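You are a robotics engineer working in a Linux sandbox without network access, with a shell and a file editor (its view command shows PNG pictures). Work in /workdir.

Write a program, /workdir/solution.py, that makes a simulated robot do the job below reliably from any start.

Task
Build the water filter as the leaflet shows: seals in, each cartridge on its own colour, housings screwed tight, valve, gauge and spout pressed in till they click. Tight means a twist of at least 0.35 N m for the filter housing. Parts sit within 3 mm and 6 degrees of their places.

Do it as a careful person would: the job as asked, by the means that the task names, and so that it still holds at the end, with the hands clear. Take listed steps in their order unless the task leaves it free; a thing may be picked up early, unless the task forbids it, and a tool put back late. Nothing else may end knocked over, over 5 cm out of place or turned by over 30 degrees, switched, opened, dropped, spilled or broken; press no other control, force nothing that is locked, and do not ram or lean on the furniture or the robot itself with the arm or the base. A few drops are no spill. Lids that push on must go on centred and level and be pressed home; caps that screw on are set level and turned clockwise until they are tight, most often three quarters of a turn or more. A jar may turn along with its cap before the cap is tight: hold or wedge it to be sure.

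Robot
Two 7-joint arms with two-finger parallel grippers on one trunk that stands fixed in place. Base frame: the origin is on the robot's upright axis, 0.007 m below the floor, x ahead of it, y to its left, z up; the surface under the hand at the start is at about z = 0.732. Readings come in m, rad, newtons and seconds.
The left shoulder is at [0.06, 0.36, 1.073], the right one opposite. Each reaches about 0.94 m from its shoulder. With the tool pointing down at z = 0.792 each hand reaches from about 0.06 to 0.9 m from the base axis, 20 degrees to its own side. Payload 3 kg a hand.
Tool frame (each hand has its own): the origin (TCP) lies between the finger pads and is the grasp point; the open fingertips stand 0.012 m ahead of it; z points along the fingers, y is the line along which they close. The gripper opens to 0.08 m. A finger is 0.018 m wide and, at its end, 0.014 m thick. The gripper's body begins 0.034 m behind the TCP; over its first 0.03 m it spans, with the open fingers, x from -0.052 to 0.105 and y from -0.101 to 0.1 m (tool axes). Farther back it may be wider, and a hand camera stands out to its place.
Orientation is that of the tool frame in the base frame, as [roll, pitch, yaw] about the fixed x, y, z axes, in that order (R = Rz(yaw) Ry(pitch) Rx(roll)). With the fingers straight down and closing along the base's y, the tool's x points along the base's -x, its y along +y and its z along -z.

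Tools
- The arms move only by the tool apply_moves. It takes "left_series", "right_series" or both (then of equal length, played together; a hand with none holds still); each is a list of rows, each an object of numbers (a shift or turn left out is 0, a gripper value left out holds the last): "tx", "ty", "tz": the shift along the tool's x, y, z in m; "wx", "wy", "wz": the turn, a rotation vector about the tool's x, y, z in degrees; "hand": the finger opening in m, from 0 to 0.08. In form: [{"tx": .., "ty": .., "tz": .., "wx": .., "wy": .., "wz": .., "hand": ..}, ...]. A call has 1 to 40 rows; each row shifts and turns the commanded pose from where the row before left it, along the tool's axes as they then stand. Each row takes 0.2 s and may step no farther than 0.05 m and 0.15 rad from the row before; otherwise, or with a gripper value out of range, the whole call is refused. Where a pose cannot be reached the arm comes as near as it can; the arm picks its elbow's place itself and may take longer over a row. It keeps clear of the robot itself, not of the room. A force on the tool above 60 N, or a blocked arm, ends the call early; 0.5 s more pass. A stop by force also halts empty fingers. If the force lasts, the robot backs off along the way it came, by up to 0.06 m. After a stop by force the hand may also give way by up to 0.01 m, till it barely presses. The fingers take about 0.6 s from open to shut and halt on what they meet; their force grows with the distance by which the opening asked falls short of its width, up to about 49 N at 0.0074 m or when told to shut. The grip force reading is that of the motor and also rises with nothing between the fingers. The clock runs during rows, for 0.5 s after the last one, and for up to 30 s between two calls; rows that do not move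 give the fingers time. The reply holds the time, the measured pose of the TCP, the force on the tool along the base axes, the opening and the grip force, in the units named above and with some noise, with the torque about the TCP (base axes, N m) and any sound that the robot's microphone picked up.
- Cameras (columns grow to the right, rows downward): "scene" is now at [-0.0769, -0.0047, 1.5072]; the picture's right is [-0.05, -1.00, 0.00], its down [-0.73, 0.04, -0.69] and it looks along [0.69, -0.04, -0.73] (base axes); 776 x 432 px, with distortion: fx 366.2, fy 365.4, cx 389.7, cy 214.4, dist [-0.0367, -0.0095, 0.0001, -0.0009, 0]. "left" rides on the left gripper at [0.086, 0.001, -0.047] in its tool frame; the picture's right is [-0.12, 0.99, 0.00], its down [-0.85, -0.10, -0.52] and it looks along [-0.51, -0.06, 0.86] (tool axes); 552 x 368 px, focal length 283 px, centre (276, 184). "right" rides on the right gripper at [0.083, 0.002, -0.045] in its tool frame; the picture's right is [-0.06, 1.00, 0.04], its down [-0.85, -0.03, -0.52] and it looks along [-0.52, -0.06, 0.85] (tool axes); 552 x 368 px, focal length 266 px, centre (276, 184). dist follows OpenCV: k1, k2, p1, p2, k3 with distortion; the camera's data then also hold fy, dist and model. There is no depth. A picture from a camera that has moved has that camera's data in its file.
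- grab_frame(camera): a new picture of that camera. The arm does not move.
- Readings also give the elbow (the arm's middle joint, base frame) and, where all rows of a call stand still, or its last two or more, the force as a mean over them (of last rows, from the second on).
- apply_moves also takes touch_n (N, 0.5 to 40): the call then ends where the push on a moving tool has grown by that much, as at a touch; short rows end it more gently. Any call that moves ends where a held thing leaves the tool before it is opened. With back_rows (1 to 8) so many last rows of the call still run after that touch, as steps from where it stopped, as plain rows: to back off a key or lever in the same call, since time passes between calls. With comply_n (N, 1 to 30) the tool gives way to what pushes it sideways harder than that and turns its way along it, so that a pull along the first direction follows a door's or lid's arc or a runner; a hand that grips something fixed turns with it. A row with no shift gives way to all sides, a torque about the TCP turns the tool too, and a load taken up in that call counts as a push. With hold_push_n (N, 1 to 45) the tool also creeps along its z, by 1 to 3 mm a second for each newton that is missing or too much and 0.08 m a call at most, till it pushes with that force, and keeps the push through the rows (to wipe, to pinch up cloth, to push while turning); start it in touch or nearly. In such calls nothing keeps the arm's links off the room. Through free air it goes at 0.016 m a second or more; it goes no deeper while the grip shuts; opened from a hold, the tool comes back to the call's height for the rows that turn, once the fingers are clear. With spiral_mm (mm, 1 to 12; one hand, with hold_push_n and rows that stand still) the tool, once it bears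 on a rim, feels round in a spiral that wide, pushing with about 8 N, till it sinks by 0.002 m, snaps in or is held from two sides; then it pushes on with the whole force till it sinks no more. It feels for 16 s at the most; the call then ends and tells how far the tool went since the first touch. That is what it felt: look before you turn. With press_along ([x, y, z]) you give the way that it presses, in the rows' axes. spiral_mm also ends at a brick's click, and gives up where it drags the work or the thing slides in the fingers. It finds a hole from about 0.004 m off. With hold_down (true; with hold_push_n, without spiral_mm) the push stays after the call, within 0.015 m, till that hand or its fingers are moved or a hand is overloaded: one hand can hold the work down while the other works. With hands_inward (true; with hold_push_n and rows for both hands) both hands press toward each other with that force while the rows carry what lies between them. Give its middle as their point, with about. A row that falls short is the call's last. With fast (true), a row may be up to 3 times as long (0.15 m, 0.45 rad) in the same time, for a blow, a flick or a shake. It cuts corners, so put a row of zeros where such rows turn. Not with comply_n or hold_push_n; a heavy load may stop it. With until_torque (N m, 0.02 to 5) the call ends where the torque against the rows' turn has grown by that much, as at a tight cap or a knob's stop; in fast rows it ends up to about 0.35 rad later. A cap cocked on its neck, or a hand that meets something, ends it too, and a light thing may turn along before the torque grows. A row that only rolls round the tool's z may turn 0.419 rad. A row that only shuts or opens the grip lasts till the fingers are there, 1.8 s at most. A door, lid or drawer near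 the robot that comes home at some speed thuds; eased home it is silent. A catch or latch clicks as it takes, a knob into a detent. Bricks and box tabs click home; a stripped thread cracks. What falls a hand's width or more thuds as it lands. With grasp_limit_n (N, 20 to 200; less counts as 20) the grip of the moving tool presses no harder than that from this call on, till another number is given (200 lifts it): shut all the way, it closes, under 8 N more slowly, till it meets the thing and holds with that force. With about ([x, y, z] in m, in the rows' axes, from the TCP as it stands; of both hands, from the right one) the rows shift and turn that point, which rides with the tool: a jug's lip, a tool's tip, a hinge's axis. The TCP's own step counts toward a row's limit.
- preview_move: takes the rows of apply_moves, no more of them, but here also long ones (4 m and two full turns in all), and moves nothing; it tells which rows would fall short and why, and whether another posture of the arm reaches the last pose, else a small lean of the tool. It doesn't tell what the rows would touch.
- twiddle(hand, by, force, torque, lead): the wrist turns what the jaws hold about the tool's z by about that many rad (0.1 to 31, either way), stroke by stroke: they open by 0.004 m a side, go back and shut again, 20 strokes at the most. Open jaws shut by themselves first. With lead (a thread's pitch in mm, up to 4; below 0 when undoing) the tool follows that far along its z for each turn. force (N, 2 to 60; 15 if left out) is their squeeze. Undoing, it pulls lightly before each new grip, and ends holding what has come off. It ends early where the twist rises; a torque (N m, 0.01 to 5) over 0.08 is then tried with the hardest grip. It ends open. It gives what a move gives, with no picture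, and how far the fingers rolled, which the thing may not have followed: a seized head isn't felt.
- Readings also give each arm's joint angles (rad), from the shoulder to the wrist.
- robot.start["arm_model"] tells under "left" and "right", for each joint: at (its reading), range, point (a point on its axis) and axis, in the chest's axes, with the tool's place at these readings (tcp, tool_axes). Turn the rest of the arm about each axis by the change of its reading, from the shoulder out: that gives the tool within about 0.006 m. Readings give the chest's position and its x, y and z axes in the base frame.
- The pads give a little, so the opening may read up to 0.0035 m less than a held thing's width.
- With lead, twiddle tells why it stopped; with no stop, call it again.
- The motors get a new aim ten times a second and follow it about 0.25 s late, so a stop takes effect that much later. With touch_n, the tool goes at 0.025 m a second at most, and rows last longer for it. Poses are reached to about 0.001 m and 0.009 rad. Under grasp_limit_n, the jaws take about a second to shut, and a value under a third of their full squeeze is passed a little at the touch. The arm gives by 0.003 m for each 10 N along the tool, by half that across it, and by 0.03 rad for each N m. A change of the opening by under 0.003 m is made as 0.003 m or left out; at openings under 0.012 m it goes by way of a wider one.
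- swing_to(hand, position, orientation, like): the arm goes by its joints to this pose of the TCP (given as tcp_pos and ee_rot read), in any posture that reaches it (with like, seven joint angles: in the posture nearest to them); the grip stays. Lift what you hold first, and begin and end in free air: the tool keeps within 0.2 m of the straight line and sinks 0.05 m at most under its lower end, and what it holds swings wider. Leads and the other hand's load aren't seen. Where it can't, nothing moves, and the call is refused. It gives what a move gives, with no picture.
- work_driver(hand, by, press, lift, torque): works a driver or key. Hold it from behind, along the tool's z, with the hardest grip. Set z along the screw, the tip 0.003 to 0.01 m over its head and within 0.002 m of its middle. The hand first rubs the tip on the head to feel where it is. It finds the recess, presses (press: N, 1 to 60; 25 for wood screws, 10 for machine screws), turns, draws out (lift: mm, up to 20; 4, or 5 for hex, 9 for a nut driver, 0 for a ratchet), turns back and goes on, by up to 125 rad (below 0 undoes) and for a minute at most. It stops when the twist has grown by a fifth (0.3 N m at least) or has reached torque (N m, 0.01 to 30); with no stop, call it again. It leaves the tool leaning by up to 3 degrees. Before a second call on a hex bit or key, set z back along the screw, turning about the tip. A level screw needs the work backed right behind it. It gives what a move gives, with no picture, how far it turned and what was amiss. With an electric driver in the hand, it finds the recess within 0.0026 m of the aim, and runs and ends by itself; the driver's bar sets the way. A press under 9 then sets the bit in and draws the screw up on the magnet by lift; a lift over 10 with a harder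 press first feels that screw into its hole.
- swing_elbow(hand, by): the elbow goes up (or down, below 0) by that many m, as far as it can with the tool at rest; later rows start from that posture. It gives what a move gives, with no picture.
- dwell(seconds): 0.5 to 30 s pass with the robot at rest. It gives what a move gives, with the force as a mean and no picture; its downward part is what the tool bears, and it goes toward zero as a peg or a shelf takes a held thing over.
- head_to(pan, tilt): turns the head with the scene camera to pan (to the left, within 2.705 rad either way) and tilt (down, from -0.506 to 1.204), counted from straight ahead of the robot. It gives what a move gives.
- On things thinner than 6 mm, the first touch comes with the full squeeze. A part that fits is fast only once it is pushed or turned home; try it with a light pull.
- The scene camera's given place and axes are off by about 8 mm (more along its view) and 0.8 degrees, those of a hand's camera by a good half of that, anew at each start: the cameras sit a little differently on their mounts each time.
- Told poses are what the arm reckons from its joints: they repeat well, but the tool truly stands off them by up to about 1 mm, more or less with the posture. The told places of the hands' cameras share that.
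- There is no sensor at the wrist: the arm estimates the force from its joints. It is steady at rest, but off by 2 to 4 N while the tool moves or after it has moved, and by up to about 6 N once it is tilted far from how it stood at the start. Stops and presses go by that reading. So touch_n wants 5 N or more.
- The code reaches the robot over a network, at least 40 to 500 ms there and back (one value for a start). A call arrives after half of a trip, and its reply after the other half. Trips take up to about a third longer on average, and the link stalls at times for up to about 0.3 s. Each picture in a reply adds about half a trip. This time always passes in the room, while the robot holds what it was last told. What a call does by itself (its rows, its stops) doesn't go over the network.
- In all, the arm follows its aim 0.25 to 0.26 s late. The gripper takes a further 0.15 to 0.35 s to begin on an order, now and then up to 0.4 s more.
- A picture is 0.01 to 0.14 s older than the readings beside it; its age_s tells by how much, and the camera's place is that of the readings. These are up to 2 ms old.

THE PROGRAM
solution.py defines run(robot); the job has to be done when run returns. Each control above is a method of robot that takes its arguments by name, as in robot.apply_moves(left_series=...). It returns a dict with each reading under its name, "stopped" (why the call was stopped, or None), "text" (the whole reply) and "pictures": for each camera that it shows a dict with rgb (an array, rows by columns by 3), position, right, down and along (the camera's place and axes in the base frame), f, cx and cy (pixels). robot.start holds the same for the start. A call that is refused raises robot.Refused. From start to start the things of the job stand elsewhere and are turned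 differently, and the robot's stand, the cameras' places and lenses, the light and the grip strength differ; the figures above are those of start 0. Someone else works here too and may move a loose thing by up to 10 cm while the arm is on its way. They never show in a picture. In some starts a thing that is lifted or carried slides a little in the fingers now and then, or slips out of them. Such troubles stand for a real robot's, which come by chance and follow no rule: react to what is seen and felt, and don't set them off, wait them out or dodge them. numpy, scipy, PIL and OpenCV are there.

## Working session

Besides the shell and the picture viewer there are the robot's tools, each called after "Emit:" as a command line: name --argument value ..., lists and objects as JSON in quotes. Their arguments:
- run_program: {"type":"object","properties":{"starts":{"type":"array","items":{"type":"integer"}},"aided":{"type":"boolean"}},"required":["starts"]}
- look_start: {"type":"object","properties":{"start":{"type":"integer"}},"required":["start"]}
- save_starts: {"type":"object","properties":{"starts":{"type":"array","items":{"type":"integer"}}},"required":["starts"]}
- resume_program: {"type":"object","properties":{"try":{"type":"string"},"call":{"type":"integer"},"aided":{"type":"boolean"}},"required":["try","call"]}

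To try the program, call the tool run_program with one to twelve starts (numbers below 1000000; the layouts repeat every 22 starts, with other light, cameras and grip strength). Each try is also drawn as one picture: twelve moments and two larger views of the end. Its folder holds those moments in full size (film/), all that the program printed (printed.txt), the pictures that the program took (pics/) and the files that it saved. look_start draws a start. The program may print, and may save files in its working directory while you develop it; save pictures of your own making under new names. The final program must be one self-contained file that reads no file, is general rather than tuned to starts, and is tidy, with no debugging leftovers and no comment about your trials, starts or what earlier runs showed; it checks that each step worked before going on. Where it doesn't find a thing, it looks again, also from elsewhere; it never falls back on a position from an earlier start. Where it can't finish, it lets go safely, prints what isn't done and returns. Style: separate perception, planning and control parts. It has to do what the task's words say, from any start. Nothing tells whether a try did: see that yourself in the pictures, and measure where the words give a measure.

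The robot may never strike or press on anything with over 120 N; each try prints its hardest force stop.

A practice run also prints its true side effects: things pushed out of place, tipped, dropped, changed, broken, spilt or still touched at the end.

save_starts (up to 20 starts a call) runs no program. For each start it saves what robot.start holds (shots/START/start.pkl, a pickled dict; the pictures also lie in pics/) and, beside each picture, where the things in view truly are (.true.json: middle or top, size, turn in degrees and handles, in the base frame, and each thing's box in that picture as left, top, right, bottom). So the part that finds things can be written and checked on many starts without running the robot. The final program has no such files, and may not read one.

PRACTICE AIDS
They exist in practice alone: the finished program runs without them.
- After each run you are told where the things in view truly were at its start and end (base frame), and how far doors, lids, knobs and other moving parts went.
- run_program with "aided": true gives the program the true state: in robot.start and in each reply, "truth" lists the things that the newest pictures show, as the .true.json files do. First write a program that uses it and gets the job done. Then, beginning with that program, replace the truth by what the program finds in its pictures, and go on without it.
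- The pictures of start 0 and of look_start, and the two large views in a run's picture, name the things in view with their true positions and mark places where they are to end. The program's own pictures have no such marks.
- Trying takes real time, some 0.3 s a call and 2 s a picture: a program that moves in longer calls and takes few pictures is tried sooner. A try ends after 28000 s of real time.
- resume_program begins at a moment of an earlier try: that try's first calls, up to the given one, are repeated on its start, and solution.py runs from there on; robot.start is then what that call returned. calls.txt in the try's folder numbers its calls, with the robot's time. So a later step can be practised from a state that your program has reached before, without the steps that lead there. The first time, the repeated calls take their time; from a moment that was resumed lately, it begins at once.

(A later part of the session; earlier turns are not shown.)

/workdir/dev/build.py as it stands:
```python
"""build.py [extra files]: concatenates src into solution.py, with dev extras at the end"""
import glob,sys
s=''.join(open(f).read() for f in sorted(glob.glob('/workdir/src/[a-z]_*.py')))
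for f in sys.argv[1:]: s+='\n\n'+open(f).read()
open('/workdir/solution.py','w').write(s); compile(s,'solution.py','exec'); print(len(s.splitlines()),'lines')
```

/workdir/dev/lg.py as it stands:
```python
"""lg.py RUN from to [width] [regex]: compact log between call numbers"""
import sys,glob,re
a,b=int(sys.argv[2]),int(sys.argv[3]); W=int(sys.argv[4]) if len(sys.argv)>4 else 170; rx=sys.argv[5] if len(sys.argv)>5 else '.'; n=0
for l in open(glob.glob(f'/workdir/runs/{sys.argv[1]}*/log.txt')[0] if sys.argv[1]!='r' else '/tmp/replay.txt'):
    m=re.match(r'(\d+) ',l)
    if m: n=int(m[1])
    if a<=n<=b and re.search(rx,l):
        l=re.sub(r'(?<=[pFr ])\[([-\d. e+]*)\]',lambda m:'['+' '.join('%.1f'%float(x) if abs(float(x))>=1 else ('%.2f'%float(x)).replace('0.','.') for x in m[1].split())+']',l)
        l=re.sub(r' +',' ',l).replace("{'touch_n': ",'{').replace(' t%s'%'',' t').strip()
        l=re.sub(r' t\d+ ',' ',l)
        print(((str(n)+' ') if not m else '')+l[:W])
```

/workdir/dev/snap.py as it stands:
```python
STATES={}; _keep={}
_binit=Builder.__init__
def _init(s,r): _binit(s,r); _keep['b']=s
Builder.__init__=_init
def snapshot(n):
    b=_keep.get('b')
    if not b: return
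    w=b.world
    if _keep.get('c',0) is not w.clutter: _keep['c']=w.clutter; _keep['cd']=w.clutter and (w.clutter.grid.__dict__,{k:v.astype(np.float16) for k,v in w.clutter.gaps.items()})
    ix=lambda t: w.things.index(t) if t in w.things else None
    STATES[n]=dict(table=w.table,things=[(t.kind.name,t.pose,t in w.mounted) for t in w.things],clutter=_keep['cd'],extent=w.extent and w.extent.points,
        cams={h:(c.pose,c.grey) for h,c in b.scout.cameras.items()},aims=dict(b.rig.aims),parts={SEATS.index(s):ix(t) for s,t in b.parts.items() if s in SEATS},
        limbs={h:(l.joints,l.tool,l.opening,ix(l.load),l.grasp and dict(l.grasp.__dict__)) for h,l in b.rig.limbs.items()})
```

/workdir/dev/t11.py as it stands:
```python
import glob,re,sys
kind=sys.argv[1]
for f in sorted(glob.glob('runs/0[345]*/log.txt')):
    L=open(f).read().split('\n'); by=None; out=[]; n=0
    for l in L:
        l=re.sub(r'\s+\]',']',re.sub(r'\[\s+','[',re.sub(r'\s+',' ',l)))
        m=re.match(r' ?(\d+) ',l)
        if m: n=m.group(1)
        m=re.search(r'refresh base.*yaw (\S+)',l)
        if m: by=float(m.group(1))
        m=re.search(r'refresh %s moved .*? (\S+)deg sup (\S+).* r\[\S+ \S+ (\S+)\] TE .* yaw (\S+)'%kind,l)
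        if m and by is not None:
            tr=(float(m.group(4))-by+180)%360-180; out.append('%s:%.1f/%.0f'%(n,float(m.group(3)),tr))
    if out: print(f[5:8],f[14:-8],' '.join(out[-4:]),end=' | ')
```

Emit:
run_program --starts '[198,199,200,201,202,203,208,209]' --aided true

```text
start 198: the program ran to its end; ended at 1310 s after 690 calls; force stops 0; side effects: none; picture: runs/052_start198/film.png
truly, at the start (base frame, m): filter base middle [0.551, 0.109, 0.757], turned 156.0 degrees; red seal middle [0.815, 0.125, 0.748], turned 16.0 degrees; white sediment cartridge middle [0.809, 0.287, 0.782], turned -25.0 degrees; red seal middle [0.828, 0.041, 0.748], turned -172.0 degrees; black carbon cartridge middle [0.565, 0.253, 0.782], turned -127.0 degrees; red seal middle [0.839, -0.046, 0.748], turned 169.0 degrees; orange mineral cartridge middle [0.701, 0.247, 0.782], turned 111.0 degrees; filter housing middle [0.576, -0.221, 0.761], turned -19.0 degrees; filter housing middle [0.695, -0.127, 0.761], turned 43.0 degrees; filter housing middle [0.781, -0.416, 0.761], turned 54.0 degrees; inlet valve middle [0.68, -0.31, 0.74], turned -131.0 degrees; pressure gauge middle [0.496, -0.074, 0.745], turned 140.0 degrees; swan neck spout middle [0.787, -0.295, 0.815], turned -107.0 degrees; fittings block middle [0.729, -0.245, 0.743], turned -107.0 degrees; cardamom cup middle [0.647, 0.375, 0.749], turned 15.0 degrees; chilli cup middle [0.771, 0.37, 0.749], turned -45.0 degrees
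truly, at the end (base frame, m): filter base middle [0.551, 0.108, 0.757], turned 156.0 degrees; white sediment cartridge middle [0.621, 0.054, 0.81], turned -54.0 degrees; black carbon cartridge middle [0.541, 0.088, 0.81], turned -141.0 degrees; orange mineral cartridge middle [0.463, 0.122, 0.81], turned 18.0 degrees; filter housing middle [0.463, 0.123, 0.828], turned 103.0 degrees; filter housing middle [0.621, 0.053, 0.828], turned -149.0 degrees; filter housing middle [0.542, 0.088, 0.828], turned 149.0 degrees; inlet valve middle [0.681, 0.099, 0.787], turned 156.0 degrees; pressure gauge middle [0.608, 0.131, 0.782], turned 156.0 degrees; swan neck spout middle [0.438, 0.206, 0.838], turned 156.0 degrees
690 The water filter is built.
690 real 1827 cpu 231 mem 664

start 199: the program ran to its end; ended at 1590 s after 773 calls; force stops 0; side effects: none; picture: runs/052_start199/film.png
truly, at the start (base frame, m): filter base middle [0.54, 0.081, 0.742], turned 6.0 degrees; red seal middle [0.793, 0.174, 0.733], turned -174.0 degrees; white sediment cartridge middle [0.666, 0.291, 0.767], turned 157.0 degrees; red seal middle [0.78, 0.096, 0.733], turned 172.0 degrees; black carbon cartridge middle [0.724, 0.341, 0.767], turned -125.0 degrees; red seal middle [0.77, 0.002, 0.733], turned 179.0 degrees; orange mineral cartridge middle [0.735, -0.067, 0.767], turned 159.0 degrees; filter housing middle [0.479, -0.106, 0.745], turned 98.0 degrees; filter housing middle [0.44, -0.195, 0.745], turned 81.0 degrees; filter housing middle [0.433, 0.264, 0.781], turned -160.0 degrees; inlet valve middle [0.606, -0.246, 0.724], turned 109.0 degrees; pressure gauge middle [0.85, -0.196, 0.734], turned -60.0 degrees; swan neck spout middle [0.744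, -0.263, 0.799], turned -109.0 degrees; fittings block middle [0.688, -0.211, 0.728], turned -109.0 degrees; cardamom cup middle [0.594, 0.433, 0.734], turned -30.0 degrees; chilli cup middle [0.716, 0.429, 0.734], turned -30.0 degrees
truly, at the end (base frame, m): filter base middle [0.534, 0.08, 0.742], turned 6.0 degrees; red seal middle [0.533, 0.102, 0.747], turned 94.0 degrees; white sediment cartridge middle [0.446, 0.092, 0.795], turned 98.0 degrees; red seal middle [0.447, 0.092, 0.747], turned 35.0 degrees; black carbon cartridge middle [0.531, 0.102, 0.795], turned -154.0 degrees; red seal middle [0.618, 0.112, 0.747], turned 110.0 degrees; orange mineral cartridge middle [0.618, 0.111, 0.795], turned -179.0 degrees; filter housing middle [0.447, 0.093, 0.813], turned 165.0 degrees; filter housing middle [0.532, 0.102, 0.813], turned -151.0 degrees; filter housing middle [0.618, 0.112, 0.813], turned 169.0 degrees; inlet valve middle [0.418, 0.023, 0.771], turned 5.0 degrees; pressure gauge middle [0.497, 0.032, 0.767], turned 7.0 degrees; swan neck spout middle [0.681, 0.052, 0.823], turned 6.0 degrees
547 gauge: the gauge is not where it was
773 The water filter is built.
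773 real 2138 cpu 325 mem 661

start 200: the program ran to its end; ended at 1733 s after 759 calls; force stops 0; side effects: none; picture: runs/052_start200/film.png
truly, at the start (base frame, m): filter base middle [0.569, 0.208, 0.759], turned -119.0 degrees; red seal middle [0.791, 0.283, 0.75], turned 154.0 degrees; white sediment cartridge middle [0.55, 0.43, 0.784], turned -177.0 degrees; red seal middle [0.766, 0.195, 0.75], turned -4.0 degrees; black carbon cartridge middle [0.724, 0.386, 0.784], turned -147.0 degrees; red seal middle [0.747, 0.113, 0.75], turned -21.0 degrees; orange mineral cartridge middle [0.809, 0.368, 0.784], turned -50.0 degrees; filter housing middle [0.48, 0.008, 0.762], turned -79.0 degrees; filter housing middle [0.544, -0.178, 0.762], turned 3.0 degrees; filter housing middle [0.758, -0.184, 0.762], turned 58.0 degrees; inlet valve middle [0.751, -0.062, 0.744], turned 72.0 degrees; pressure gauge middle [0.745, 0.008, 0.751], turned -131.0 degrees; swan neck spout middle [0.825, -0.148, 0.817], turned -97.0 degrees; fittings block middle [0.759, -0.109, 0.745], turned -97.0 degrees; cardamom cup middle [0.636, 0.513, 0.751], turned 12.0 degrees; seal rest middle [0.769, 0.199, 0.741], turned -103.0 degrees
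truly, at the end (base frame, m): filter base middle [0.565, 0.203, 0.759], turned -121.0 degrees; red seal middle [0.54, 0.118, 0.764], turned 43.0 degrees; white sediment cartridge middle [0.628, 0.266, 0.812], turned 168.0 degrees; black carbon cartridge middle [0.584, 0.192, 0.812], turned -168.0 degrees; orange mineral cartridge middle [0.54, 0.118, 0.812], turned -76.0 degrees; filter housing middle [0.584, 0.192, 0.83], turned -172.0 degrees; filter housing middle [0.628, 0.266, 0.83], turned -53.0 degrees; filter housing middle [0.54, 0.118, 0.83], turned -148.0 degrees; inlet valve middle [0.59, 0.331, 0.789], turned -122.0 degrees; pressure gauge middle [0.549, 0.263, 0.784], turned -120.0 degrees; swan neck spout middle [0.454, 0.103, 0.84], turned -120.0 degrees
375 housing at the orange spigot: the housing is not where it was
759 The water filter is built.
759 real 2233 cpu 315 mem 666

start 201: the program ran to its end; ended at 1432 s after 752 calls; force stops 0; side effects: none; picture: runs/052_start201/film.png
truly, at the start (base frame, m): filter base middle [0.525, -0.204, 0.757], turned 174.0 degrees; red seal middle [0.806, -0.085, 0.748], turned -17.0 degrees; white sediment cartridge middle [0.71, 0.026, 0.782], turned -141.0 degrees; red seal middle [0.78, -0.167, 0.748], turned -17.0 degrees; black carbon cartridge middle [0.85, -0.011, 0.782], turned 67.0 degrees; red seal middle [0.755, -0.249, 0.748], turned -17.0 degrees; orange mineral cartridge middle [0.607, -0.323, 0.782], turned -133.0 degrees; filter housing middle [0.64, -0.001, 0.796], turned 147.0 degrees; filter housing middle [0.797, -0.525, 0.76], turned -29.0 degrees; filter housing middle [0.725, -0.386, 0.76], turned -130.0 degrees; inlet valve middle [0.61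, -0.561, 0.74], turned -94.0 degrees; pressure gauge middle [0.458, -0.363, 0.745], turned -2.0 degrees; swan neck spout middle [0.694, -0.532, 0.815], turned -113.0 degrees; dried ginger cup middle [0.609, 0.294, 0.749], turned 131.0 degrees; fittings block middle [0.641, -0.477, 0.743], turned -113.0 degrees; mustard seed cup middle [0.715, 0.298, 0.749], turned -118.0 degrees
truly, at the end (base frame, m): filter base middle [0.523, -0.205, 0.757], turned 174.0 degrees; red seal middle [0.435, -0.216, 0.762], turned 176.0 degrees; white sediment cartridge middle [0.606, -0.236, 0.81], turned -118.0 degrees; black carbon cartridge middle [0.521, -0.226, 0.81], turned -144.0 degrees; red seal middle [0.52, -0.227, 0.762], turned 75.0 degrees; orange mineral cartridge middle [0.434, -0.217, 0.81], turned -49.0 degrees; filter housing middle [0.435, -0.217, 0.828], turned 109.0 degrees; filter housing middle [0.52, -0.227, 0.828], turned -88.0 degrees; filter housing middle [0.606, -0.236, 0.828], turned -139.0 degrees; inlet valve middle [0.649, -0.175, 0.786], turned 173.0 degrees; pressure gauge middle [0.57, -0.166, 0.782], turned 174.0 degrees; swan neck spout middle [0.386, -0.145, 0.838], turned 173.0 degrees
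217 white cartridge: the white cartridge stands askew
752 The water filter is built.
752 real 1925 cpu 273 mem 664

start 202: the program ran to its end; ended at 1405 s after 682 calls; force stops 0; side effects: none; picture: runs/052_start202/film.png
truly, at the start (base frame, m): filter base middle [0.664, -0.159, 0.756], turned -89.0 degrees; red seal middle [0.827, -0.073, 0.747], turned -168.0 degrees; white sediment cartridge middle [0.817, 0.044, 0.781], turned 112.0 degrees; red seal middle [0.815, -0.159, 0.747], turned -1.0 degrees; black carbon cartridge middle [0.721, 0.055, 0.781], turned 33.0 degrees; red seal middle [0.811, -0.243, 0.747], turned 10.0 degrees; orange mineral cartridge middle [0.542, -0.037, 0.781], turned 24.0 degrees; filter housing middle [0.463, -0.413, 0.76], turned -4.0 degrees; filter housing middle [0.762, -0.369, 0.76], turned -107.0 degrees; filter housing middle [0.571, -0.337, 0.76], turned 44.0 degrees; inlet valve middle [0.689, -0.45, 0.739], turned -97.0 degrees; pressure gauge middle [0.518, -0.527, 0.744], turned -32.0 degrees; swan neck spout middle [0.778, -0.575, 0.814], turned -103.0 degrees; fittings block middle [0.717, -0.529, 0.742], turned -103.0 degrees; cardamom cup middle [0.699, 0.193, 0.748], turned 38.0 degrees; chilli cup middle [0.812, 0.127, 0.748], turned -12.0 degrees
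truly, at the end (base frame, m): filter base middle [0.663, -0.158, 0.756], turned -88.0 degrees; red seal middle [0.688, -0.243, 0.761], turned -3.0 degrees; white sediment cartridge middle [0.682, -0.072, 0.809], turned 20.0 degrees; red seal middle [0.686, -0.158, 0.761], turned 95.0 degrees; black carbon cartridge middle [0.685, -0.157, 0.809], turned 20.0 degrees; red seal middle [0.683, -0.072, 0.761], turned 93.0 degrees; orange mineral cartridge middle [0.687, -0.244, 0.809], turned -14.0 degrees; filter housing middle [0.682, -0.072, 0.827], turned 30.0 degrees; filter housing middle [0.685, -0.158, 0.827], turned 150.0 degrees; filter housing middle [0.688, -0.244, 0.827], turned -159.0 degrees; inlet valve middle [0.615, -0.037, 0.786], turned -88.0 degrees; pressure gauge middle [0.618, -0.117, 0.781], turned -88.0 degrees; swan neck spout middle [0.624, -0.302, 0.837], turned -87.0 degrees
682 The water filter is built.
682 real 2016 cpu 252 mem 670

start 203: the program ran to its end; ended at 1458 s after 730 calls; force stops 0; side effects: none; picture: runs/052_start203/film.png
truly, at the start (base frame, m): filter base middle [0.561, 0.062, 0.756], turned -170.0 degrees; red seal middle [0.737, 0.138, 0.747], turned 30.0 degrees; white sediment cartridge middle [0.78, 0.203, 0.781], turned -83.0 degrees; red seal middle [0.779, 0.065, 0.747], turned -174.0 degrees; black carbon cartridge middle [0.59, 0.218, 0.781], turned 123.0 degrees; red seal middle [0.807, -0.013, 0.747], turned -158.0 degrees; orange mineral cartridge middle [0.712, 0.23, 0.781], turned -135.0 degrees; filter housing middle [0.492, -0.086, 0.76], turned 124.0 degrees; filter housing middle [0.627, -0.221, 0.76], turned 88.0 degrees; filter housing middle [0.841, -0.17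, 0.76], turned -164.0 degrees; inlet valve middle [0.766, -0.406, 0.739], turned 27.0 degrees; pressure gauge middle [0.676, -0.111, 0.744], turned 132.0 degrees; swan neck spout middle [0.838, -0.324, 0.814], turned -81.0 degrees; cardamom cup middle [0.546, 0.311, 0.748], turned -23.0 degrees; chilli cup middle [0.687, 0.339, 0.748], turned -29.0 degrees; fittings block middle [0.764, -0.305, 0.742], turned -81.0 degrees
truly, at the end (base frame, m): filter base middle [0.56, 0.063, 0.756], turned -171.0 degrees; white sediment cartridge middle [0.648, 0.055, 0.809], turned -99.0 degrees; black carbon cartridge middle [0.563, 0.04, 0.809], turned 102.0 degrees; orange mineral cartridge middle [0.479, 0.028, 0.809], turned -171.0 degrees; filter housing middle [0.563, 0.041, 0.827], turned 165.0 degrees; filter housing middle [0.478, 0.027, 0.827], turned 23.0 degrees; filter housing middle [0.648, 0.055, 0.827], turned 55.0 degrees; inlet valve middle [0.674, 0.126, 0.786], turned -170.0 degrees; pressure gauge middle [0.595, 0.113, 0.781], turned -171.0 degrees; swan neck spout middle [0.412, 0.083, 0.837], turned -170.0 degrees
294 housing at the white spigot: the housing is not where it was
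730 The water filter is built.
730 real 2009 cpu 321 mem 707

start 208: the program ran to its end; ended at 1282 s after 698 calls; force stops 0; side effects: none; picture: runs/052_start208/film.png
truly, at the start (base frame, m): filter base middle [0.588, 0.013, 0.742], turned -14.0 degrees; red seal middle [0.77, 0.212, 0.733], turned -155.0 degrees; white sediment cartridge middle [0.536, 0.223, 0.767], turned 165.0 degrees; red seal middle [0.773, 0.124, 0.733], turned -152.0 degrees; black carbon cartridge middle [0.858, -0.145, 0.767], turned 41.0 degrees; red seal middle [0.786, 0.039, 0.733], turned -11.0 degrees; orange mineral cartridge middle [0.7, 0.267, 0.767], turned 149.0 degrees; filter housing middle [0.776, -0.13, 0.746], turned -9.0 degrees; filter housing middle [0.949, -0.208, 0.746], turned -105.0 degrees; filter housing middle [0.697, 0.156, 0.781], turned 175.0 degrees; inlet valve middle [0.716, -0.236, 0.725], turned 161.0 degrees; pressure gauge middle [0.64, -0.155, 0.73], turned 174.0 degrees; swan neck spout middle [0.834, -0.305, 0.8], turned -74.0 degrees; cardamom cup middle [0.619, 0.354, 0.734], turned 11.0 degrees; fittings block middle [0.758, -0.295, 0.728], turned -74.0 degrees; dried ginger cup middle [0.54, 0.469, 0.734], turned 172.0 degrees
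truly, at the end (base frame, m): filter base middle [0.592, 0.013, 0.742], turned -14.0 degrees; red seal middle [0.681, 0.014, 0.747], turned -121.0 degrees; white sediment cartridge middle [0.514, 0.055, 0.795], turned 143.0 degrees; black carbon cartridge middle [0.597, 0.035, 0.795], turned 177.0 degrees; orange mineral cartridge middle [0.68, 0.014, 0.795], turned 125.0 degrees; filter housing middle [0.514, 0.055, 0.813], turned 73.0 degrees; filter housing middle [0.597, 0.035, 0.813], turned -169.0 degrees; filter housing middle [0.681, 0.014, 0.813], turned 151.0 degrees; inlet valve middle [0.462, 0.0, 0.772], turned -14.0 degrees; pressure gauge middle [0.54, -0.019, 0.767], turned -14.0 degrees; swan neck spout middle [0.72, -0.064, 0.823], turned -14.0 degrees
698 The water filter is built.
698 real 1826 cpu 259 mem 661

start 209: the program ran to its end; ended at 1491 s after 717 calls; force stops 0; side effects: none; picture: runs/052_start209/film.png
truly, at the start (base frame, m): filter base middle [0.531, 0.077, 0.742], turned -12.0 degrees; red seal middle [0.753, 0.214, 0.733], turned 3.0 degrees; white sediment cartridge middle [0.799, 0.107, 0.767], turned -126.0 degrees; red seal middle [0.732, 0.138, 0.733], turned -43.0 degrees; black carbon cartridge middle [0.71, -0.115, 0.767], turned 96.0 degrees; red seal middle [0.713, 0.048, 0.733], turned -172.0 degrees; orange mineral cartridge middle [0.725, 0.329, 0.767], turned 117.0 degrees; filter housing middle [0.508, -0.11, 0.746], turned 108.0 degrees; filter housing middle [0.526, 0.294, 0.781], turned 175.0 degrees; filter housing middle [0.868, -0.174, 0.746], turned 32.0 degrees; inlet valve middle [0.522, -0.048, 0.725], turned -162.0 degrees; pressure gauge middle [0.771, -0.192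, 0.73], turned -127.0 degrees; swan neck spout middle [0.682, -0.29, 0.8], turned -125.0 degrees; seal rest middle [0.733, 0.132, 0.724], turned -106.0 degrees; fittings block middle [0.643, -0.224, 0.728], turned -125.0 degrees; turmeric cup middle [0.715, 0.403, 0.734], turned -164.0 degrees
truly, at the end (base frame, m): filter base middle [0.526, 0.076, 0.742], turned -11.0 degrees; red seal middle [0.615, 0.082, 0.747], turned -81.0 degrees; white sediment cartridge middle [0.446, 0.114, 0.795], turned 17.0 degrees; red seal middle [0.53, 0.098, 0.747], turned 36.0 degrees; black carbon cartridge middle [0.53, 0.098, 0.795], turned 120.0 degrees; red seal middle [0.446, 0.114, 0.747], turned 120.0 degrees; orange mineral cartridge middle [0.615, 0.082, 0.795], turned 91.0 degrees; filter housing middle [0.53, 0.098, 0.813], turned -146.0 degrees; filter housing middle [0.615, 0.082, 0.813], turned 147.0 degrees; filter housing middle [0.446, 0.114, 0.813], turned 145.0 degrees; inlet valve middle [0.398, 0.056, 0.772], turned -10.0 degrees; pressure gauge middle [0.476, 0.041, 0.767], turned -11.0 degrees; swan neck spout middle [0.658, 0.007, 0.823], turned -10.0 degrees
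205 housing at the black spigot: the housing is not where it was
717 The water filter is built.
717 real 1992 cpu 319 mem 669
```

```bash
cd /workdir && export OMP_NUM_THREADS=1 && for r in runs/052_*; do grep -h -B1 "not where" $r/log.txt | grep refresh | cut -c1-150; done; python dev/lg.py 052_start201 203 217 200; python dev/lg.py 052_start201 218 275 200 'in_seat|refresh white|====|pick'; python dev/t11.py spout | tr '|' '\n' | grep '^ 05'
```

```text
   refresh gauge moved [1.18 0.91 0.  ] 2.2deg sup 0.07 like 0.01  TE [ 81.33 -44.34   0.3 ] yaw -150.0 tilt 92
   refresh housing moved [-1.81  1.11  0.  ] 9.2deg sup 0.20 like 0.48  TE [-14.04  -4.92  -0.2 ] yaw 11.0 tilt 90
   refresh housing moved [ 1.82 -4.25  0.  ] 2.6deg sup 0.08 like 0.05  TE [-63.24  60.19  -0.1 ] yaw 53.0 tilt 90
   refresh housing moved [1.09 2.56 0.  ] 1.3deg sup 0.13 like 0.01  TE [ 48.62 -75.39  -0.4 ] yaw 32.0 tilt 90
203 r swing p[718.0 -29.7 1000.0] F[-1.1 -.20 .80] T[-0.13 -0.19 -0.14] w40.0 q[0.36 0.69 0.12 1.25 0. 1.23 0.6 ]
204 r swing p[605.0 -235.3 953.2] F[-.40 .90 .00] T[-0.11 -0.13 0.09] w40.0 q[ 0.13 0.26 0.1 2.01 -0.01 1.04 0.09]
205 l swing p[550.1 -13.9 976.7] F[2.3 2.0 1.8] T[ 0.02 0.14 -0.14] w22.0 q[ 0.02 0.27 0.56 2.15 1.06 0.62 -1.03]
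206 pic left
207 pic right
207 refresh base moved [.27 -.26 .00] 0.0deg sup 0.75 like 0.89 TE [-.59 -.85 .55] yaw 174.0 tilt 0
207 load slid [.44 -.61 .47] r[.07 -.38 .01] in base [-86.7 21.2 134.7] r[-1.0 -.23 -165.1] sup [.57 .37 .76 .72] d [.34 .18] TE [1.6 -.64 .15] yaw -118.0 tilt 0 | base 5 -0.74 0.55] yaw 174.0 tilt 0
208 r rows3 {12.0} p[605.5 -235.6 874.0] F[-.30 .70 -.60] T[-0.12 -0.02 -0.06] w40.0
209 pic left
210 pic right
210 refresh base moved [.04 -.04 .00] 0.0deg sup 0.77 like 0.82 TE [-.39 -.69 .55] yaw 174.0 tilt 0
210 load slid [.24 .03 -.66] r[.02 -.05 -.01] in base [-85.5 22.3 55.6] r[.61 -.00 -165.1] sup [.63 .39 .78 .73] d [.37 .18] TE [.92 -.82 -.75] yaw -118.0 tilt 1 | base 4 -0.62 0.55] yaw 174.0 tilt 0
211 r rows24 {8.0} p[606.0 -235.5 846.0] F[-.80 -.10 2.5] T[ 0.02 -0.32 -0.04] w40.0 ["stopped in row 21 (right hand): F changed by as much as was asked; the commanded pose now lies on the row's line,
212 r rows6 {8.0} p[606.0 -235.5 846.0] F[-.80 -.30 2.5] T[-0.01 -0.33 -0.06] w40.0 ["stopped in row 4 (right hand): F changed by as much as was asked; the commanded pose now lies on the row's line, a
213 r grip 47 p[605.7 -235.3 845.9] F[-1.4 1.1 1.5] T[-0.09 -0.39 0. ] w47.2
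214 r rows2 p[616.5 -233.8 904.8] F[-.50 -.70 .90] T[ 0.01 -0.1 -0.11] w47.2
215 pic right
216 r swing p[619.0 -226.9 944.9] F[-.20 1.0 .80] T[-0.01 0.03 -0.13] w47.2 q[ 0.26 0.32 0.03 1.96 -0.25 1.05 -2. ]
217 pic right
217 refresh base moved [.30 .51 .00] 0.1deg sup 0.70 like 0.75 TE [-.54 -1.1 .55] yaw 174.0 tilt 0
217 refresh white cartridge moved [1.6 .96 .70] 2.3deg sup 0.50 like 0.83 [-88.7 19.9 28.7] r[-2.7 -2.0 -165.1] TE [-.79 -2.0 -.89] yaw -118.0 tilt 0
217 PRINT white cartridge: the white cartridge stands askew
247 in_seat 0.45 [-87.1 22.1 27.6] r[-.04 .30 .00] TE [.01 -1.2 .27] yaw -118.0 tilt 0
247 ===== white cartridge
250 refresh white cartridge moved [.69 -.20 -.88] 0.2deg sup 0.50 like 0.85 [-86.9 22.8 27.1] r[-.01 .05 -.00] TE [.15 -1.2 .69] yaw -118.0 tilt 0
250 ===== orange cartridge
250 pick ['right tilt 30 w39 cost 0.9', None]
272 ===== housing at the black spigot
272 pick ['right tilt 105 w57 cost 2.3', 'right tilt 105 w57 cost 7.9']
 050 189 916:2.1/2 935:0.6/-1 
 050 204 647:0.1/1 665:0.4/1 
 050 205 697:0.4/1 712:0.3/1 
 050 206 963:-0.7/0 978:3.7/4 
 050 207 714:0.7/0 731:-0.3/0 
 050 217 777:-0.8/0 793:-0.5/0 
 050 218 772:0.7/0 789:0.7/0 
 051 214 728:-0.6/-2 750:0.6/0 
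 052 198 669:1.3/1 687:0.5/0 
 052 199 748:-0.7/0 771:-0.7/0 
 052 200 738:-1.7/3 756:0.7/1 
 052 201 732:1.5/0 750:-0.3/-1 
 052 202 659:0.1/0 679:-0.8/1 
 052 203 708:-0.6/0 727:-0.7/1 
 052 208 674:0.1/1 695:-0.5/0 
 052 209 694:-0.1/1 713:0.1/1 
```

Emit:
run_program --starts '[210,211,212,213,215,216,219,236]' --aided true

```text
start 210: the program ran to its end; ended at 1422 s after 731 calls; force stops 0; side effects: none; picture: runs/053_start210/film.png
truly, at the start (base frame, m): filter base middle [0.449, -0.042, 0.759], turned -93.0 degrees; red seal middle [0.801, 0.113, 0.75], turned -12.0 degrees; white sediment cartridge middle [0.604, 0.183, 0.784], turned -81.0 degrees; red seal middle [0.762, 0.03, 0.75], turned -13.0 degrees; black carbon cartridge middle [0.771, -0.267, 0.784], turned -88.0 degrees; red seal middle [0.725, -0.038, 0.75], turned 144.0 degrees; orange mineral cartridge middle [0.67, 0.09, 0.784], turned 166.0 degrees; filter housing middle [0.49, -0.325, 0.762], turned -129.0 degrees; filter housing middle [0.672, -0.233, 0.762], turned -170.0 degrees; filter housing middle [0.718, 0.19, 0.798], turned -176.0 degrees; inlet valve middle [0.655, -0.102, 0.741], turned -100.0 degrees; pressure gauge middle [0.568, -0.266, 0.751], turned 20.0 degrees; swan neck spout middle [0.735, -0.445, 0.816], turned -90.0 degrees; fittings block middle [0.665, -0.414, 0.745], turned -90.0 degrees; cardamom cup middle [0.574, 0.275, 0.751], turned 44.0 degrees; chilli cup middle [0.733, 0.275, 0.751], turned -10.0 degrees
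truly, at the end (base frame, m): filter base middle [0.447, -0.041, 0.759], turned -92.0 degrees; white sediment cartridge middle [0.472, 0.043, 0.812], turned -93.0 degrees; black carbon cartridge middle [0.469, -0.042, 0.812], turned -56.0 degrees; orange mineral cartridge middle [0.465, -0.128, 0.812], turned 139.0 degrees; filter housing middle [0.469, -0.042, 0.83], turned -59.0 degrees; filter housing middle [0.472, 0.044, 0.83], turned -79.0 degrees; filter housing middle [0.465, -0.128, 0.83], turned 133.0 degrees; inlet valve middle [0.408, 0.083, 0.788], turned -94.0 degrees; pressure gauge middle [0.404, 0.004, 0.784], turned -92.0 degrees; swan neck spout middle [0.397, -0.182, 0.84], turned -92.0 degrees
731 The water filter is built.
731 real 2112 cpu 247 mem 642

start 211: the program ran to its end; ended at 1614 s after 844 calls; force stops 0; side effects: none; picture: runs/053_start211/film.png
truly, at the start (base frame, m): filter base middle [0.788, -0.051, 0.758], turned 121.0 degrees; red seal middle [0.702, -0.176, 0.749], turned 32.0 degrees; white sediment cartridge middle [0.92, 0.098, 0.783], turned 178.0 degrees; red seal middle [0.658, -0.099, 0.749], turned -119.0 degrees; black carbon cartridge middle [0.944, -0.161, 0.783], turned -109.0 degrees; red seal middle [0.624, -0.02, 0.749], turned -168.0 degrees; orange mineral cartridge middle [0.737, -0.262, 0.783], turned 31.0 degrees; filter housing middle [0.895, 0.184, 0.762], turned 78.0 degrees; filter housing middle [0.695, 0.108, 0.762], turned 120.0 degrees; filter housing middle [0.581, 0.076, 0.797], turned 16.0 degrees; inlet valve middle [0.659, 0.324, 0.741], turned -141.0 degrees; pressure gauge middle [0.754, 0.271, 0.746], turned -174.0 degrees; swan neck spout middle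 [0.571, 0.249, 0.816], turned 94.0 degrees; leaflet middle [0.541, -0.245, 0.866], turned 106.0 degrees; fittings block middle [0.643, 0.222, 0.744], turned 94.0 degrees; seal rest middle [0.66, -0.098, 0.74], turned 117.0 degrees
truly, at the end (base frame, m): filter base middle [0.746, 0.024, 0.758], turned -69.0 degrees; white sediment cartridge middle [0.736, 0.112, 0.811], turned -20.0 degrees; red seal middle [0.736, 0.112, 0.763], turned -88.0 degrees; black carbon cartridge middle [0.766, 0.032, 0.811], turned 152.0 degrees; orange mineral cartridge middle [0.798, -0.049, 0.811], turned -137.0 degrees; filter housing middle [0.736, 0.112, 0.829], turned -5.0 degrees; filter housing middle [0.767, 0.032, 0.829], turned -82.0 degrees; filter housing middle [0.797, -0.049, 0.829], turned 179.0 degrees; inlet valve middle [0.662, 0.123, 0.788], turned -70.0 degrees; pressure gauge middle [0.69, 0.048, 0.783], turned -68.0 degrees; swan neck spout middle [0.755, -0.125, 0.839], turned -70.0 degrees
238 housing at the black spigot: the housing is not where it was
844 The water filter is built.
844 real 2617 cpu 618 mem 682

start 212: the program ran to its end; ended at 1513 s after 769 calls; force stops 0; side effects: none; picture: runs/053_start212/film.png
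truly, at the start (base frame, m): filter base middle [0.495, -0.025, 0.76], turned -55.0 degrees; red seal middle [0.762, 0.092, 0.751], turned -174.0 degrees; white sediment cartridge middle [0.647, 0.204, 0.785], turned -59.0 degrees; red seal middle [0.777, 0.003, 0.751], turned 18.0 degrees; black carbon cartridge middle [0.745, 0.171, 0.785], turned 155.0 degrees; red seal middle [0.797, -0.083, 0.751], turned -145.0 degrees; orange mineral cartridge middle [0.597, -0.238, 0.785], turned -178.0 degrees; filter housing middle [0.523, 0.199, 0.799], turned 174.0 degrees; filter housing middle [0.687, -0.185, 0.763], turned -9.0 degrees; filter housing middle [0.663, -0.448, 0.763], turned -151.0 degrees; inlet valve middle [0.778, -0.199, 0.743], turned 64.0 degrees; pressure gauge middle [0.48, -0.26, 0.748], turned 2.0 degrees; swan neck spout middle [0.792, -0.353, 0.818], turned -92.0 degrees; seal rest middle [0.781, 0.004, 0.742], turned -78.0 degrees; fittings block middle [0.723, -0.32, 0.746], turned -92.0 degrees; leaflet middle [0.952, -0.005, 0.867], turned -87.0 degrees
truly, at the end (base frame, m): filter base middle [0.529, -0.04, 0.76], turned -62.0 degrees; white sediment cartridge middle [0.508, 0.046, 0.813], turned -86.0 degrees; red seal middle [0.548, -0.03, 0.765], turned -76.0 degrees; black carbon cartridge middle [0.549, -0.03, 0.813], turned 117.0 degrees; red seal middle [0.589, -0.106, 0.765], turned -74.0 degrees; orange mineral cartridge middle [0.589, -0.106, 0.813], turned -160.0 degrees; filter housing middle [0.588, -0.106, 0.831], turned 135.0 degrees; filter housing middle [0.508, 0.046, 0.831], turned 11.0 degrees; filter housing middle [0.548, -0.03, 0.831], turned -121.0 degrees; inlet valve middle [0.433, 0.047, 0.789],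 turned -63.0 degrees; pressure gauge middle [0.47, -0.023, 0.785], turned -63.0 degrees; swan neck spout middle [0.556, -0.187, 0.841], turned -63.0 degrees
101 seal at the white spigot: the seal slipped out of the fingers
769 The water filter is built.
769 real 2218 cpu 364 mem 652

start 213: the program ran to its end; ended at 1209 s after 648 calls; force stops 0; side effects: none; picture: runs/053_start213/film.png
truly, at the start (base frame, m): filter base middle [0.543, 0.058, 0.754], turned 18.0 degrees; red seal middle [0.742, 0.064, 0.745], turned -33.0 degrees; white sediment cartridge middle [0.586, 0.277, 0.779], turned -166.0 degrees; red seal middle [0.745, -0.012, 0.745], turned -165.0 degrees; black carbon cartridge middle [0.561, 0.192, 0.779], turned 76.0 degrees; red seal middle [0.744, -0.105, 0.745], turned -167.0 degrees; orange mineral cartridge middle [0.686, 0.246, 0.779], turned -83.0 degrees; filter housing middle [0.595, -0.102, 0.757], turned 99.0 degrees; filter housing middle [0.461, -0.284, 0.757], turned 48.0 degrees; filter housing middle [0.739, -0.196, 0.757], turned 73.0 degrees; inlet valve middle [0.679, -0.363, 0.737], turned 42.0 degrees; pressure gauge middle [0.568, -0.202, 0.742], turned -44.0 degrees; swan neck spout middle [0.767, -0.318, 0.812], turned -93.0 degrees; fittings block middle [0.698, -0.284, 0.74], turned -93.0 degrees; chilli cup middle [0.629, 0.366, 0.746], turned 7.0 degrees; cardamom cup middle [0.54, 0.336, 0.746], turned -1.0 degrees
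truly, at the end (base frame, m): filter base middle [0.54, 0.064, 0.754], turned 20.0 degrees; red seal middle [0.532, 0.085, 0.759], turned -135.0 degrees; white sediment cartridge middle [0.452, 0.056, 0.807], turned 170.0 degrees; red seal middle [0.613, 0.113, 0.759], turned -152.0 degrees; black carbon cartridge middle [0.533, 0.084, 0.807], turned 64.0 degrees; red seal middle [0.453, 0.055, 0.759], turned 3.0 degrees; orange mineral cartridge middle [0.614, 0.113, 0.807], turned -114.0 degrees; filter housing middle [0.451, 0.056, 0.825], turned -176.0 degrees; filter housing middle [0.613, 0.113, 0.825], turned -153.0 degrees; filter housing middle [0.532, 0.085, 0.825], turned -142.0 degrees; inlet valve middle [0.439, -0.019, 0.783], turned 19.0 degrees; pressure gauge middle [0.514, 0.008, 0.779], turned 20.0 degrees; swan neck spout middle [0.689, 0.07, 0.835], turned 20.0 degrees
648 The water filter is built.
648 real 1904 cpu 244 mem 688

start 215: the program ran to its end; ended at 1282 s after 679 calls; force stops 0; side effects: none; picture: runs/053_start215/film.png
truly, at the start (base frame, m): filter base middle [0.681, 0.189, 0.752], turned -84.0 degrees; red seal middle [0.786, 0.301, 0.743], turned 29.0 degrees; white sediment cartridge middle [0.825, 0.477, 0.777], turned 7.0 degrees; red seal middle [0.795, 0.223, 0.743], turned 166.0 degrees; black carbon cartridge middle [0.437, 0.286, 0.777], turned -145.0 degrees; red seal middle [0.798, 0.135, 0.743], turned -9.0 degrees; orange mineral cartridge middle [0.616, 0.382, 0.777], turned 32.0 degrees; filter housing middle [0.626, -0.044, 0.755], turned 58.0 degrees; filter housing middle [0.493, 0.114, 0.755], turned 157.0 degrees; filter housing middle [0.503, -0.059, 0.755],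 turned 18.0 degrees; inlet valve middle [0.865, -0.228, 0.735], turned 59.0 degrees; pressure gauge middle [0.789, -0.001, 0.74], turned -56.0 degrees; swan neck spout middle [0.905, -0.093, 0.81], turned -69.0 degrees; cardamom cup middle [0.564, 0.46, 0.744], turned 24.0 degrees; fittings block middle [0.829, -0.089, 0.738], turned -69.0 degrees; mustard seed cup middle [0.532, 0.549, 0.744], turned -90.0 degrees
truly, at the end (base frame, m): filter base middle [0.68, 0.186, 0.752], turned -84.0 degrees; white sediment cartridge middle [0.694, 0.273, 0.805], turned -3.0 degrees; black carbon cartridge middle [0.701, 0.188, 0.805], turned 35.0 degrees; orange mineral cartridge middle [0.709, 0.102, 0.805], turned 13.0 degrees; filter housing middle [0.71, 0.102, 0.823], turned -172.0 degrees; filter housing middle [0.693, 0.273, 0.823], turned -26.0 degrees; filter housing middle [0.702, 0.188, 0.823], turned 144.0 degrees; inlet valve middle [0.624, 0.303, 0.781], turned -84.0 degrees; pressure gauge middle [0.632, 0.224, 0.777], turned -83.0 degrees; swan neck spout middle [0.65, 0.039, 0.833], turned -84.0 degrees
679 The water filter is built.
679 real 1938 cpu 244 mem 659

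start 216: the program ran to its end; ended at 1329 s after 728 calls; force stops 0; side effects: none; picture: runs/053_start216/film.png
truly, at the start (base frame, m): filter base middle [0.484, 0.163, 0.741], turned -17.0 degrees; red seal middle [0.716, 0.19, 0.732], turned -15.0 degrees; white sediment cartridge middle [0.594, 0.327, 0.766], turned 53.0 degrees; red seal middle [0.714, 0.105, 0.732], turned -22.0 degrees; black carbon cartridge middle [0.751, 0.28, 0.766], turned 26.0 degrees; red seal middle [0.708, 0.013, 0.732], turned -166.0 degrees; orange mineral cartridge middle [0.667, 0.326, 0.766], turned 112.0 degrees; filter housing middle [0.632, -0.047, 0.744], turned 70.0 degrees; filter housing middle [0.439, -0.258, 0.744], turned -77.0 degrees; filter housing middle [0.819, -0.106, 0.78], turned 152.0 degrees; inlet valve middle [0.428, -0.032, 0.724], turned -170.0 degrees; pressure gauge middle [0.741, -0.076, 0.733], turned 14.0 degrees; swan neck spout middle [0.746, -0.222, 0.799], turned -90.0 degrees; cardamom cup middle [0.593, 0.399, 0.733], turned 51.0 degrees; chilli cup middle [0.68, 0.455, 0.733], turned -53.0 degrees; turmeric cup middle [0.773, 0.405, 0.733], turned -166.0 degrees
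truly, at the end (base frame, m): filter base middle [0.481, 0.162, 0.741], turned -16.0 degrees; red seal middle [0.404, 0.207, 0.746], turned 108.0 degrees; white sediment cartridge middle [0.405, 0.208, 0.794], turned -64.0 degrees; red seal middle [0.571, 0.16, 0.746], turned 61.0 degrees; black carbon cartridge middle [0.487, 0.184, 0.794], turned -117.0 degrees; orange mineral cartridge middle [0.57, 0.159, 0.794], turned 92.0 degrees; filter housing middle [0.404, 0.207, 0.812], turned 167.0 degrees; filter housing middle [0.487, 0.183, 0.812], turned -57.0 degrees; filter housing middle [0.569, 0.16, 0.812], turned -111.0 degrees; inlet valve middle [0.351, 0.154, 0.771], turned -16.0 degrees; pressure gauge middle [0.427, 0.132, 0.766], turned -15.0 degrees; swan neck spout middle [0.606, 0.081, 0.822], turned -16.0 degrees
568 gauge: the gauge is not where it was
728 The water filter is built.
728 real 1968 cpu 262 mem 646

start 219: the program ran to its end; ended at 1624 s after 716 calls; force stops 0; side effects: none; picture: runs/053_start219/film.png
truly, at the start (base frame, m): filter base middle [0.429, 0.058, 0.75], turned 79.0 degrees; red seal middle [0.747, 0.113, 0.741], turned 165.0 degrees; white sediment cartridge middle [0.659, 0.273, 0.775], turned 3.0 degrees; red seal middle [0.748, 0.031, 0.741], turned 17.0 degrees; black carbon cartridge middle [0.536, 0.274, 0.775], turned -173.0 degrees; red seal middle [0.74, -0.055, 0.741], turned -167.0 degrees; orange mineral cartridge middle [0.756, 0.233, 0.775], turned 49.0 degrees; filter housing middle [0.603, 0.144, 0.753], turned -155.0 degrees; filter housing middle [0.391, -0.2, 0.753], turned -55.0 degrees; filter housing middle [0.59, 0.025, 0.753], turned 41.0 degrees; inlet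 valve middle [0.506, -0.338, 0.732], turned -66.0 degrees; pressure gauge middle [0.548, -0.171, 0.737], turned -173.0 degrees; swan neck spout middle [0.774, -0.233, 0.807], turned -112.0 degrees; fittings block middle [0.72, -0.178, 0.736], turned -112.0 degrees; cardamom cup middle [0.555, 0.348, 0.742], turned 55.0 degrees; mustard seed cup middle [0.519, 0.434, 0.742], turned -68.0 degrees
truly, at the end (base frame, m): filter base middle [0.42, 0.059, 0.75], turned 79.0 degrees; red seal middle [0.381, -0.021, 0.755], turned 49.0 degrees; white sediment cartridge middle [0.381, -0.021, 0.803], turned -35.0 degrees; red seal middle [0.415, 0.148, 0.755], turned -159.0 degrees; black carbon cartridge middle [0.398, 0.064, 0.803], turned -114.0 degrees; red seal middle [0.399, 0.064, 0.755], turned 51.0 degrees; orange mineral cartridge middle [0.415, 0.148, 0.803], turned -118.0 degrees; filter housing middle [0.381, -0.021, 0.821], turned -137.0 degrees; filter housing middle [0.398, 0.064, 0.821], turned -93.0 degrees; filter housing middle [0.415, 0.148, 0.821], turned 70.0 degrees; inlet valve middle [0.439, -0.07, 0.779], turned 79.0 degrees; pressure gauge middle [0.455, 0.008, 0.775], turned 80.0 degrees; swan neck spout middle [0.492, 0.19, 0.831], turned 78.0 degrees
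387 housing at the orange spigot: the housing slipped out of the fingers
716 The water filter is built.
716 real 2332 cpu 258 mem 644

start 236: the program ran to its end; ended at 1655 s after 786 calls; force stops 0; side effects: none; picture: runs/053_start236/film.png
truly, at the start (base frame, m): filter base middle [0.785, -0.292, 0.743], turned 3.0 degrees; red seal middle [0.606, -0.341, 0.734], turned 6.0 degrees; white sediment cartridge middle [0.803, -0.423, 0.768], turned -172.0 degrees; red seal middle [0.581, -0.268, 0.734], turned -129.0 degrees; black carbon cartridge middle [0.518, -0.341, 0.768], turned -94.0 degrees; red seal middle [0.553, -0.184, 0.734], turned 37.0 degrees; orange mineral cartridge middle [0.666, -0.406, 0.768], turned -137.0 degrees; filter housing middle [0.844, 0.034, 0.746], turned -136.0 degrees; filter housing middle [0.693, -0.025, 0.746], turned 40.0 degrees; filter housing middle [0.313, 0.122, 0.746], turned 171.0 degrees; inlet valve middle [0.74, 0.212, 0.725], turned -116.0 degrees; pressure gauge middle [0.687, -0.152, 0.73], turned 180.0 degrees; swan neck spout middle [0.514, 0.112, 0.8], turned 108.0 degrees; leaflet middle [0.353, -0.193, 0.85], turned 92.0 degrees; turmeric cup middle [0.557, -0.471, 0.735], turned 81.0 degrees; fittings block middle [0.591, 0.104, 0.729], turned 108.0 degrees
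truly, at the end (base frame, m): filter base middle [0.751, -0.238, 0.743], turned -1.0 degrees; red seal middle [0.838, -0.218, 0.748], turned 45.0 degrees; white sediment cartridge middle [0.666, -0.215, 0.796], turned 117.0 degrees; red seal middle [0.751, -0.216, 0.748], turned -140.0 degrees; black carbon cartridge middle [0.752, -0.216, 0.796], turned -165.0 degrees; orange mineral cartridge middle [0.839, -0.217, 0.796], turned 167.0 degrees; filter housing middle [0.838, -0.218, 0.814], turned -68.0 degrees; filter housing middle [0.666, -0.214, 0.814], turned 26.0 degrees; filter housing middle [0.752, -0.216, 0.814], turned -58.0 degrees; inlet valve middle [0.628, -0.279, 0.772], turned -3.0 degrees; pressure gauge middle [0.708, -0.281, 0.768], turned -1.0 degrees; swan neck spout middle [0.893, -0.285, 0.824], turned -1.0 degrees; leaflet middle [0.371, -0.743, 0.85], turned 92.0 degrees
786 The water filter is built.
786 real 2454 cpu 327 mem 647
```

```bash
cd /workdir && python dev/build.py && python -c "import runpy; runpy.run_path('solution.py')" && python dev/lint.py | tail -5 && wc solution.py src/*.py && diff -rq src data/src_052; grep -n "open(\|pickle\|truth\|TODO\|debug\|start [0-9]" solution.py
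```

```text
2889 lines
arity 1205 green.reshape(marks.shape[:-1]).mean(-1)
arity 1380 balls[:, 3].mean()
arity 1402 kind.mark.balls()[:, :3].mean(0)
arity 1882 aside.mean(1)
[]
  2889  17397 150142 solution.py
   326   1499  12479 src/a_geom.py
   127    868   7109 src/b_models.py
   293   1960  14968 src/c_things.py
    78    407   3378 src/f_world.py
   390   2456  21031 src/g_views.py
   236   1622  13884 src/h_search.py
   246   1399  12290 src/m_planning.py
   275   2078  17314 src/n_moves.py
   162    877   7937 src/t_rig.py
   363   2195  20271 src/u_scout.py
   393   2036  19481 src/v_skills.py
  5778  34794 300284 total
```

```bash
cd /workdir && grep -n "print(" solution.py; grep -n "#" solution.py | cut -c1-170 | head -120
```

```text
2865:                print(f"{seat.name}: {failure}")
2887:            print(f"Stopped: {failure}.")
2889:    print(f"Not done: {', '.join(undone)}." if undone else "The water filter is built.")
18:# ======================================================================================
19:# Geometry
20:# ======================================================================================
329:# ======================================================================================
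330:# Models: the robot
331:# ======================================================================================
340:# In the tool's frame; the finger's y counts outward from the face of its pad.
456:# ======================================================================================
457:# Models: the things
458:# ======================================================================================
462:# Red, green and blue as multiples of the table's.
827:# ======================================================================================
828:# Perception
829:# ======================================================================================
1453:# ======================================================================================
1454:# Planning
1455:# ======================================================================================
1590:    # ---- ways between postures
1645:    # ---- places to look from
1974:# ======================================================================================
1975:# Control
1976:# ======================================================================================
2501:# With a pad flat on the end of its outlet, the valve cannot roll between the fingers.
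```

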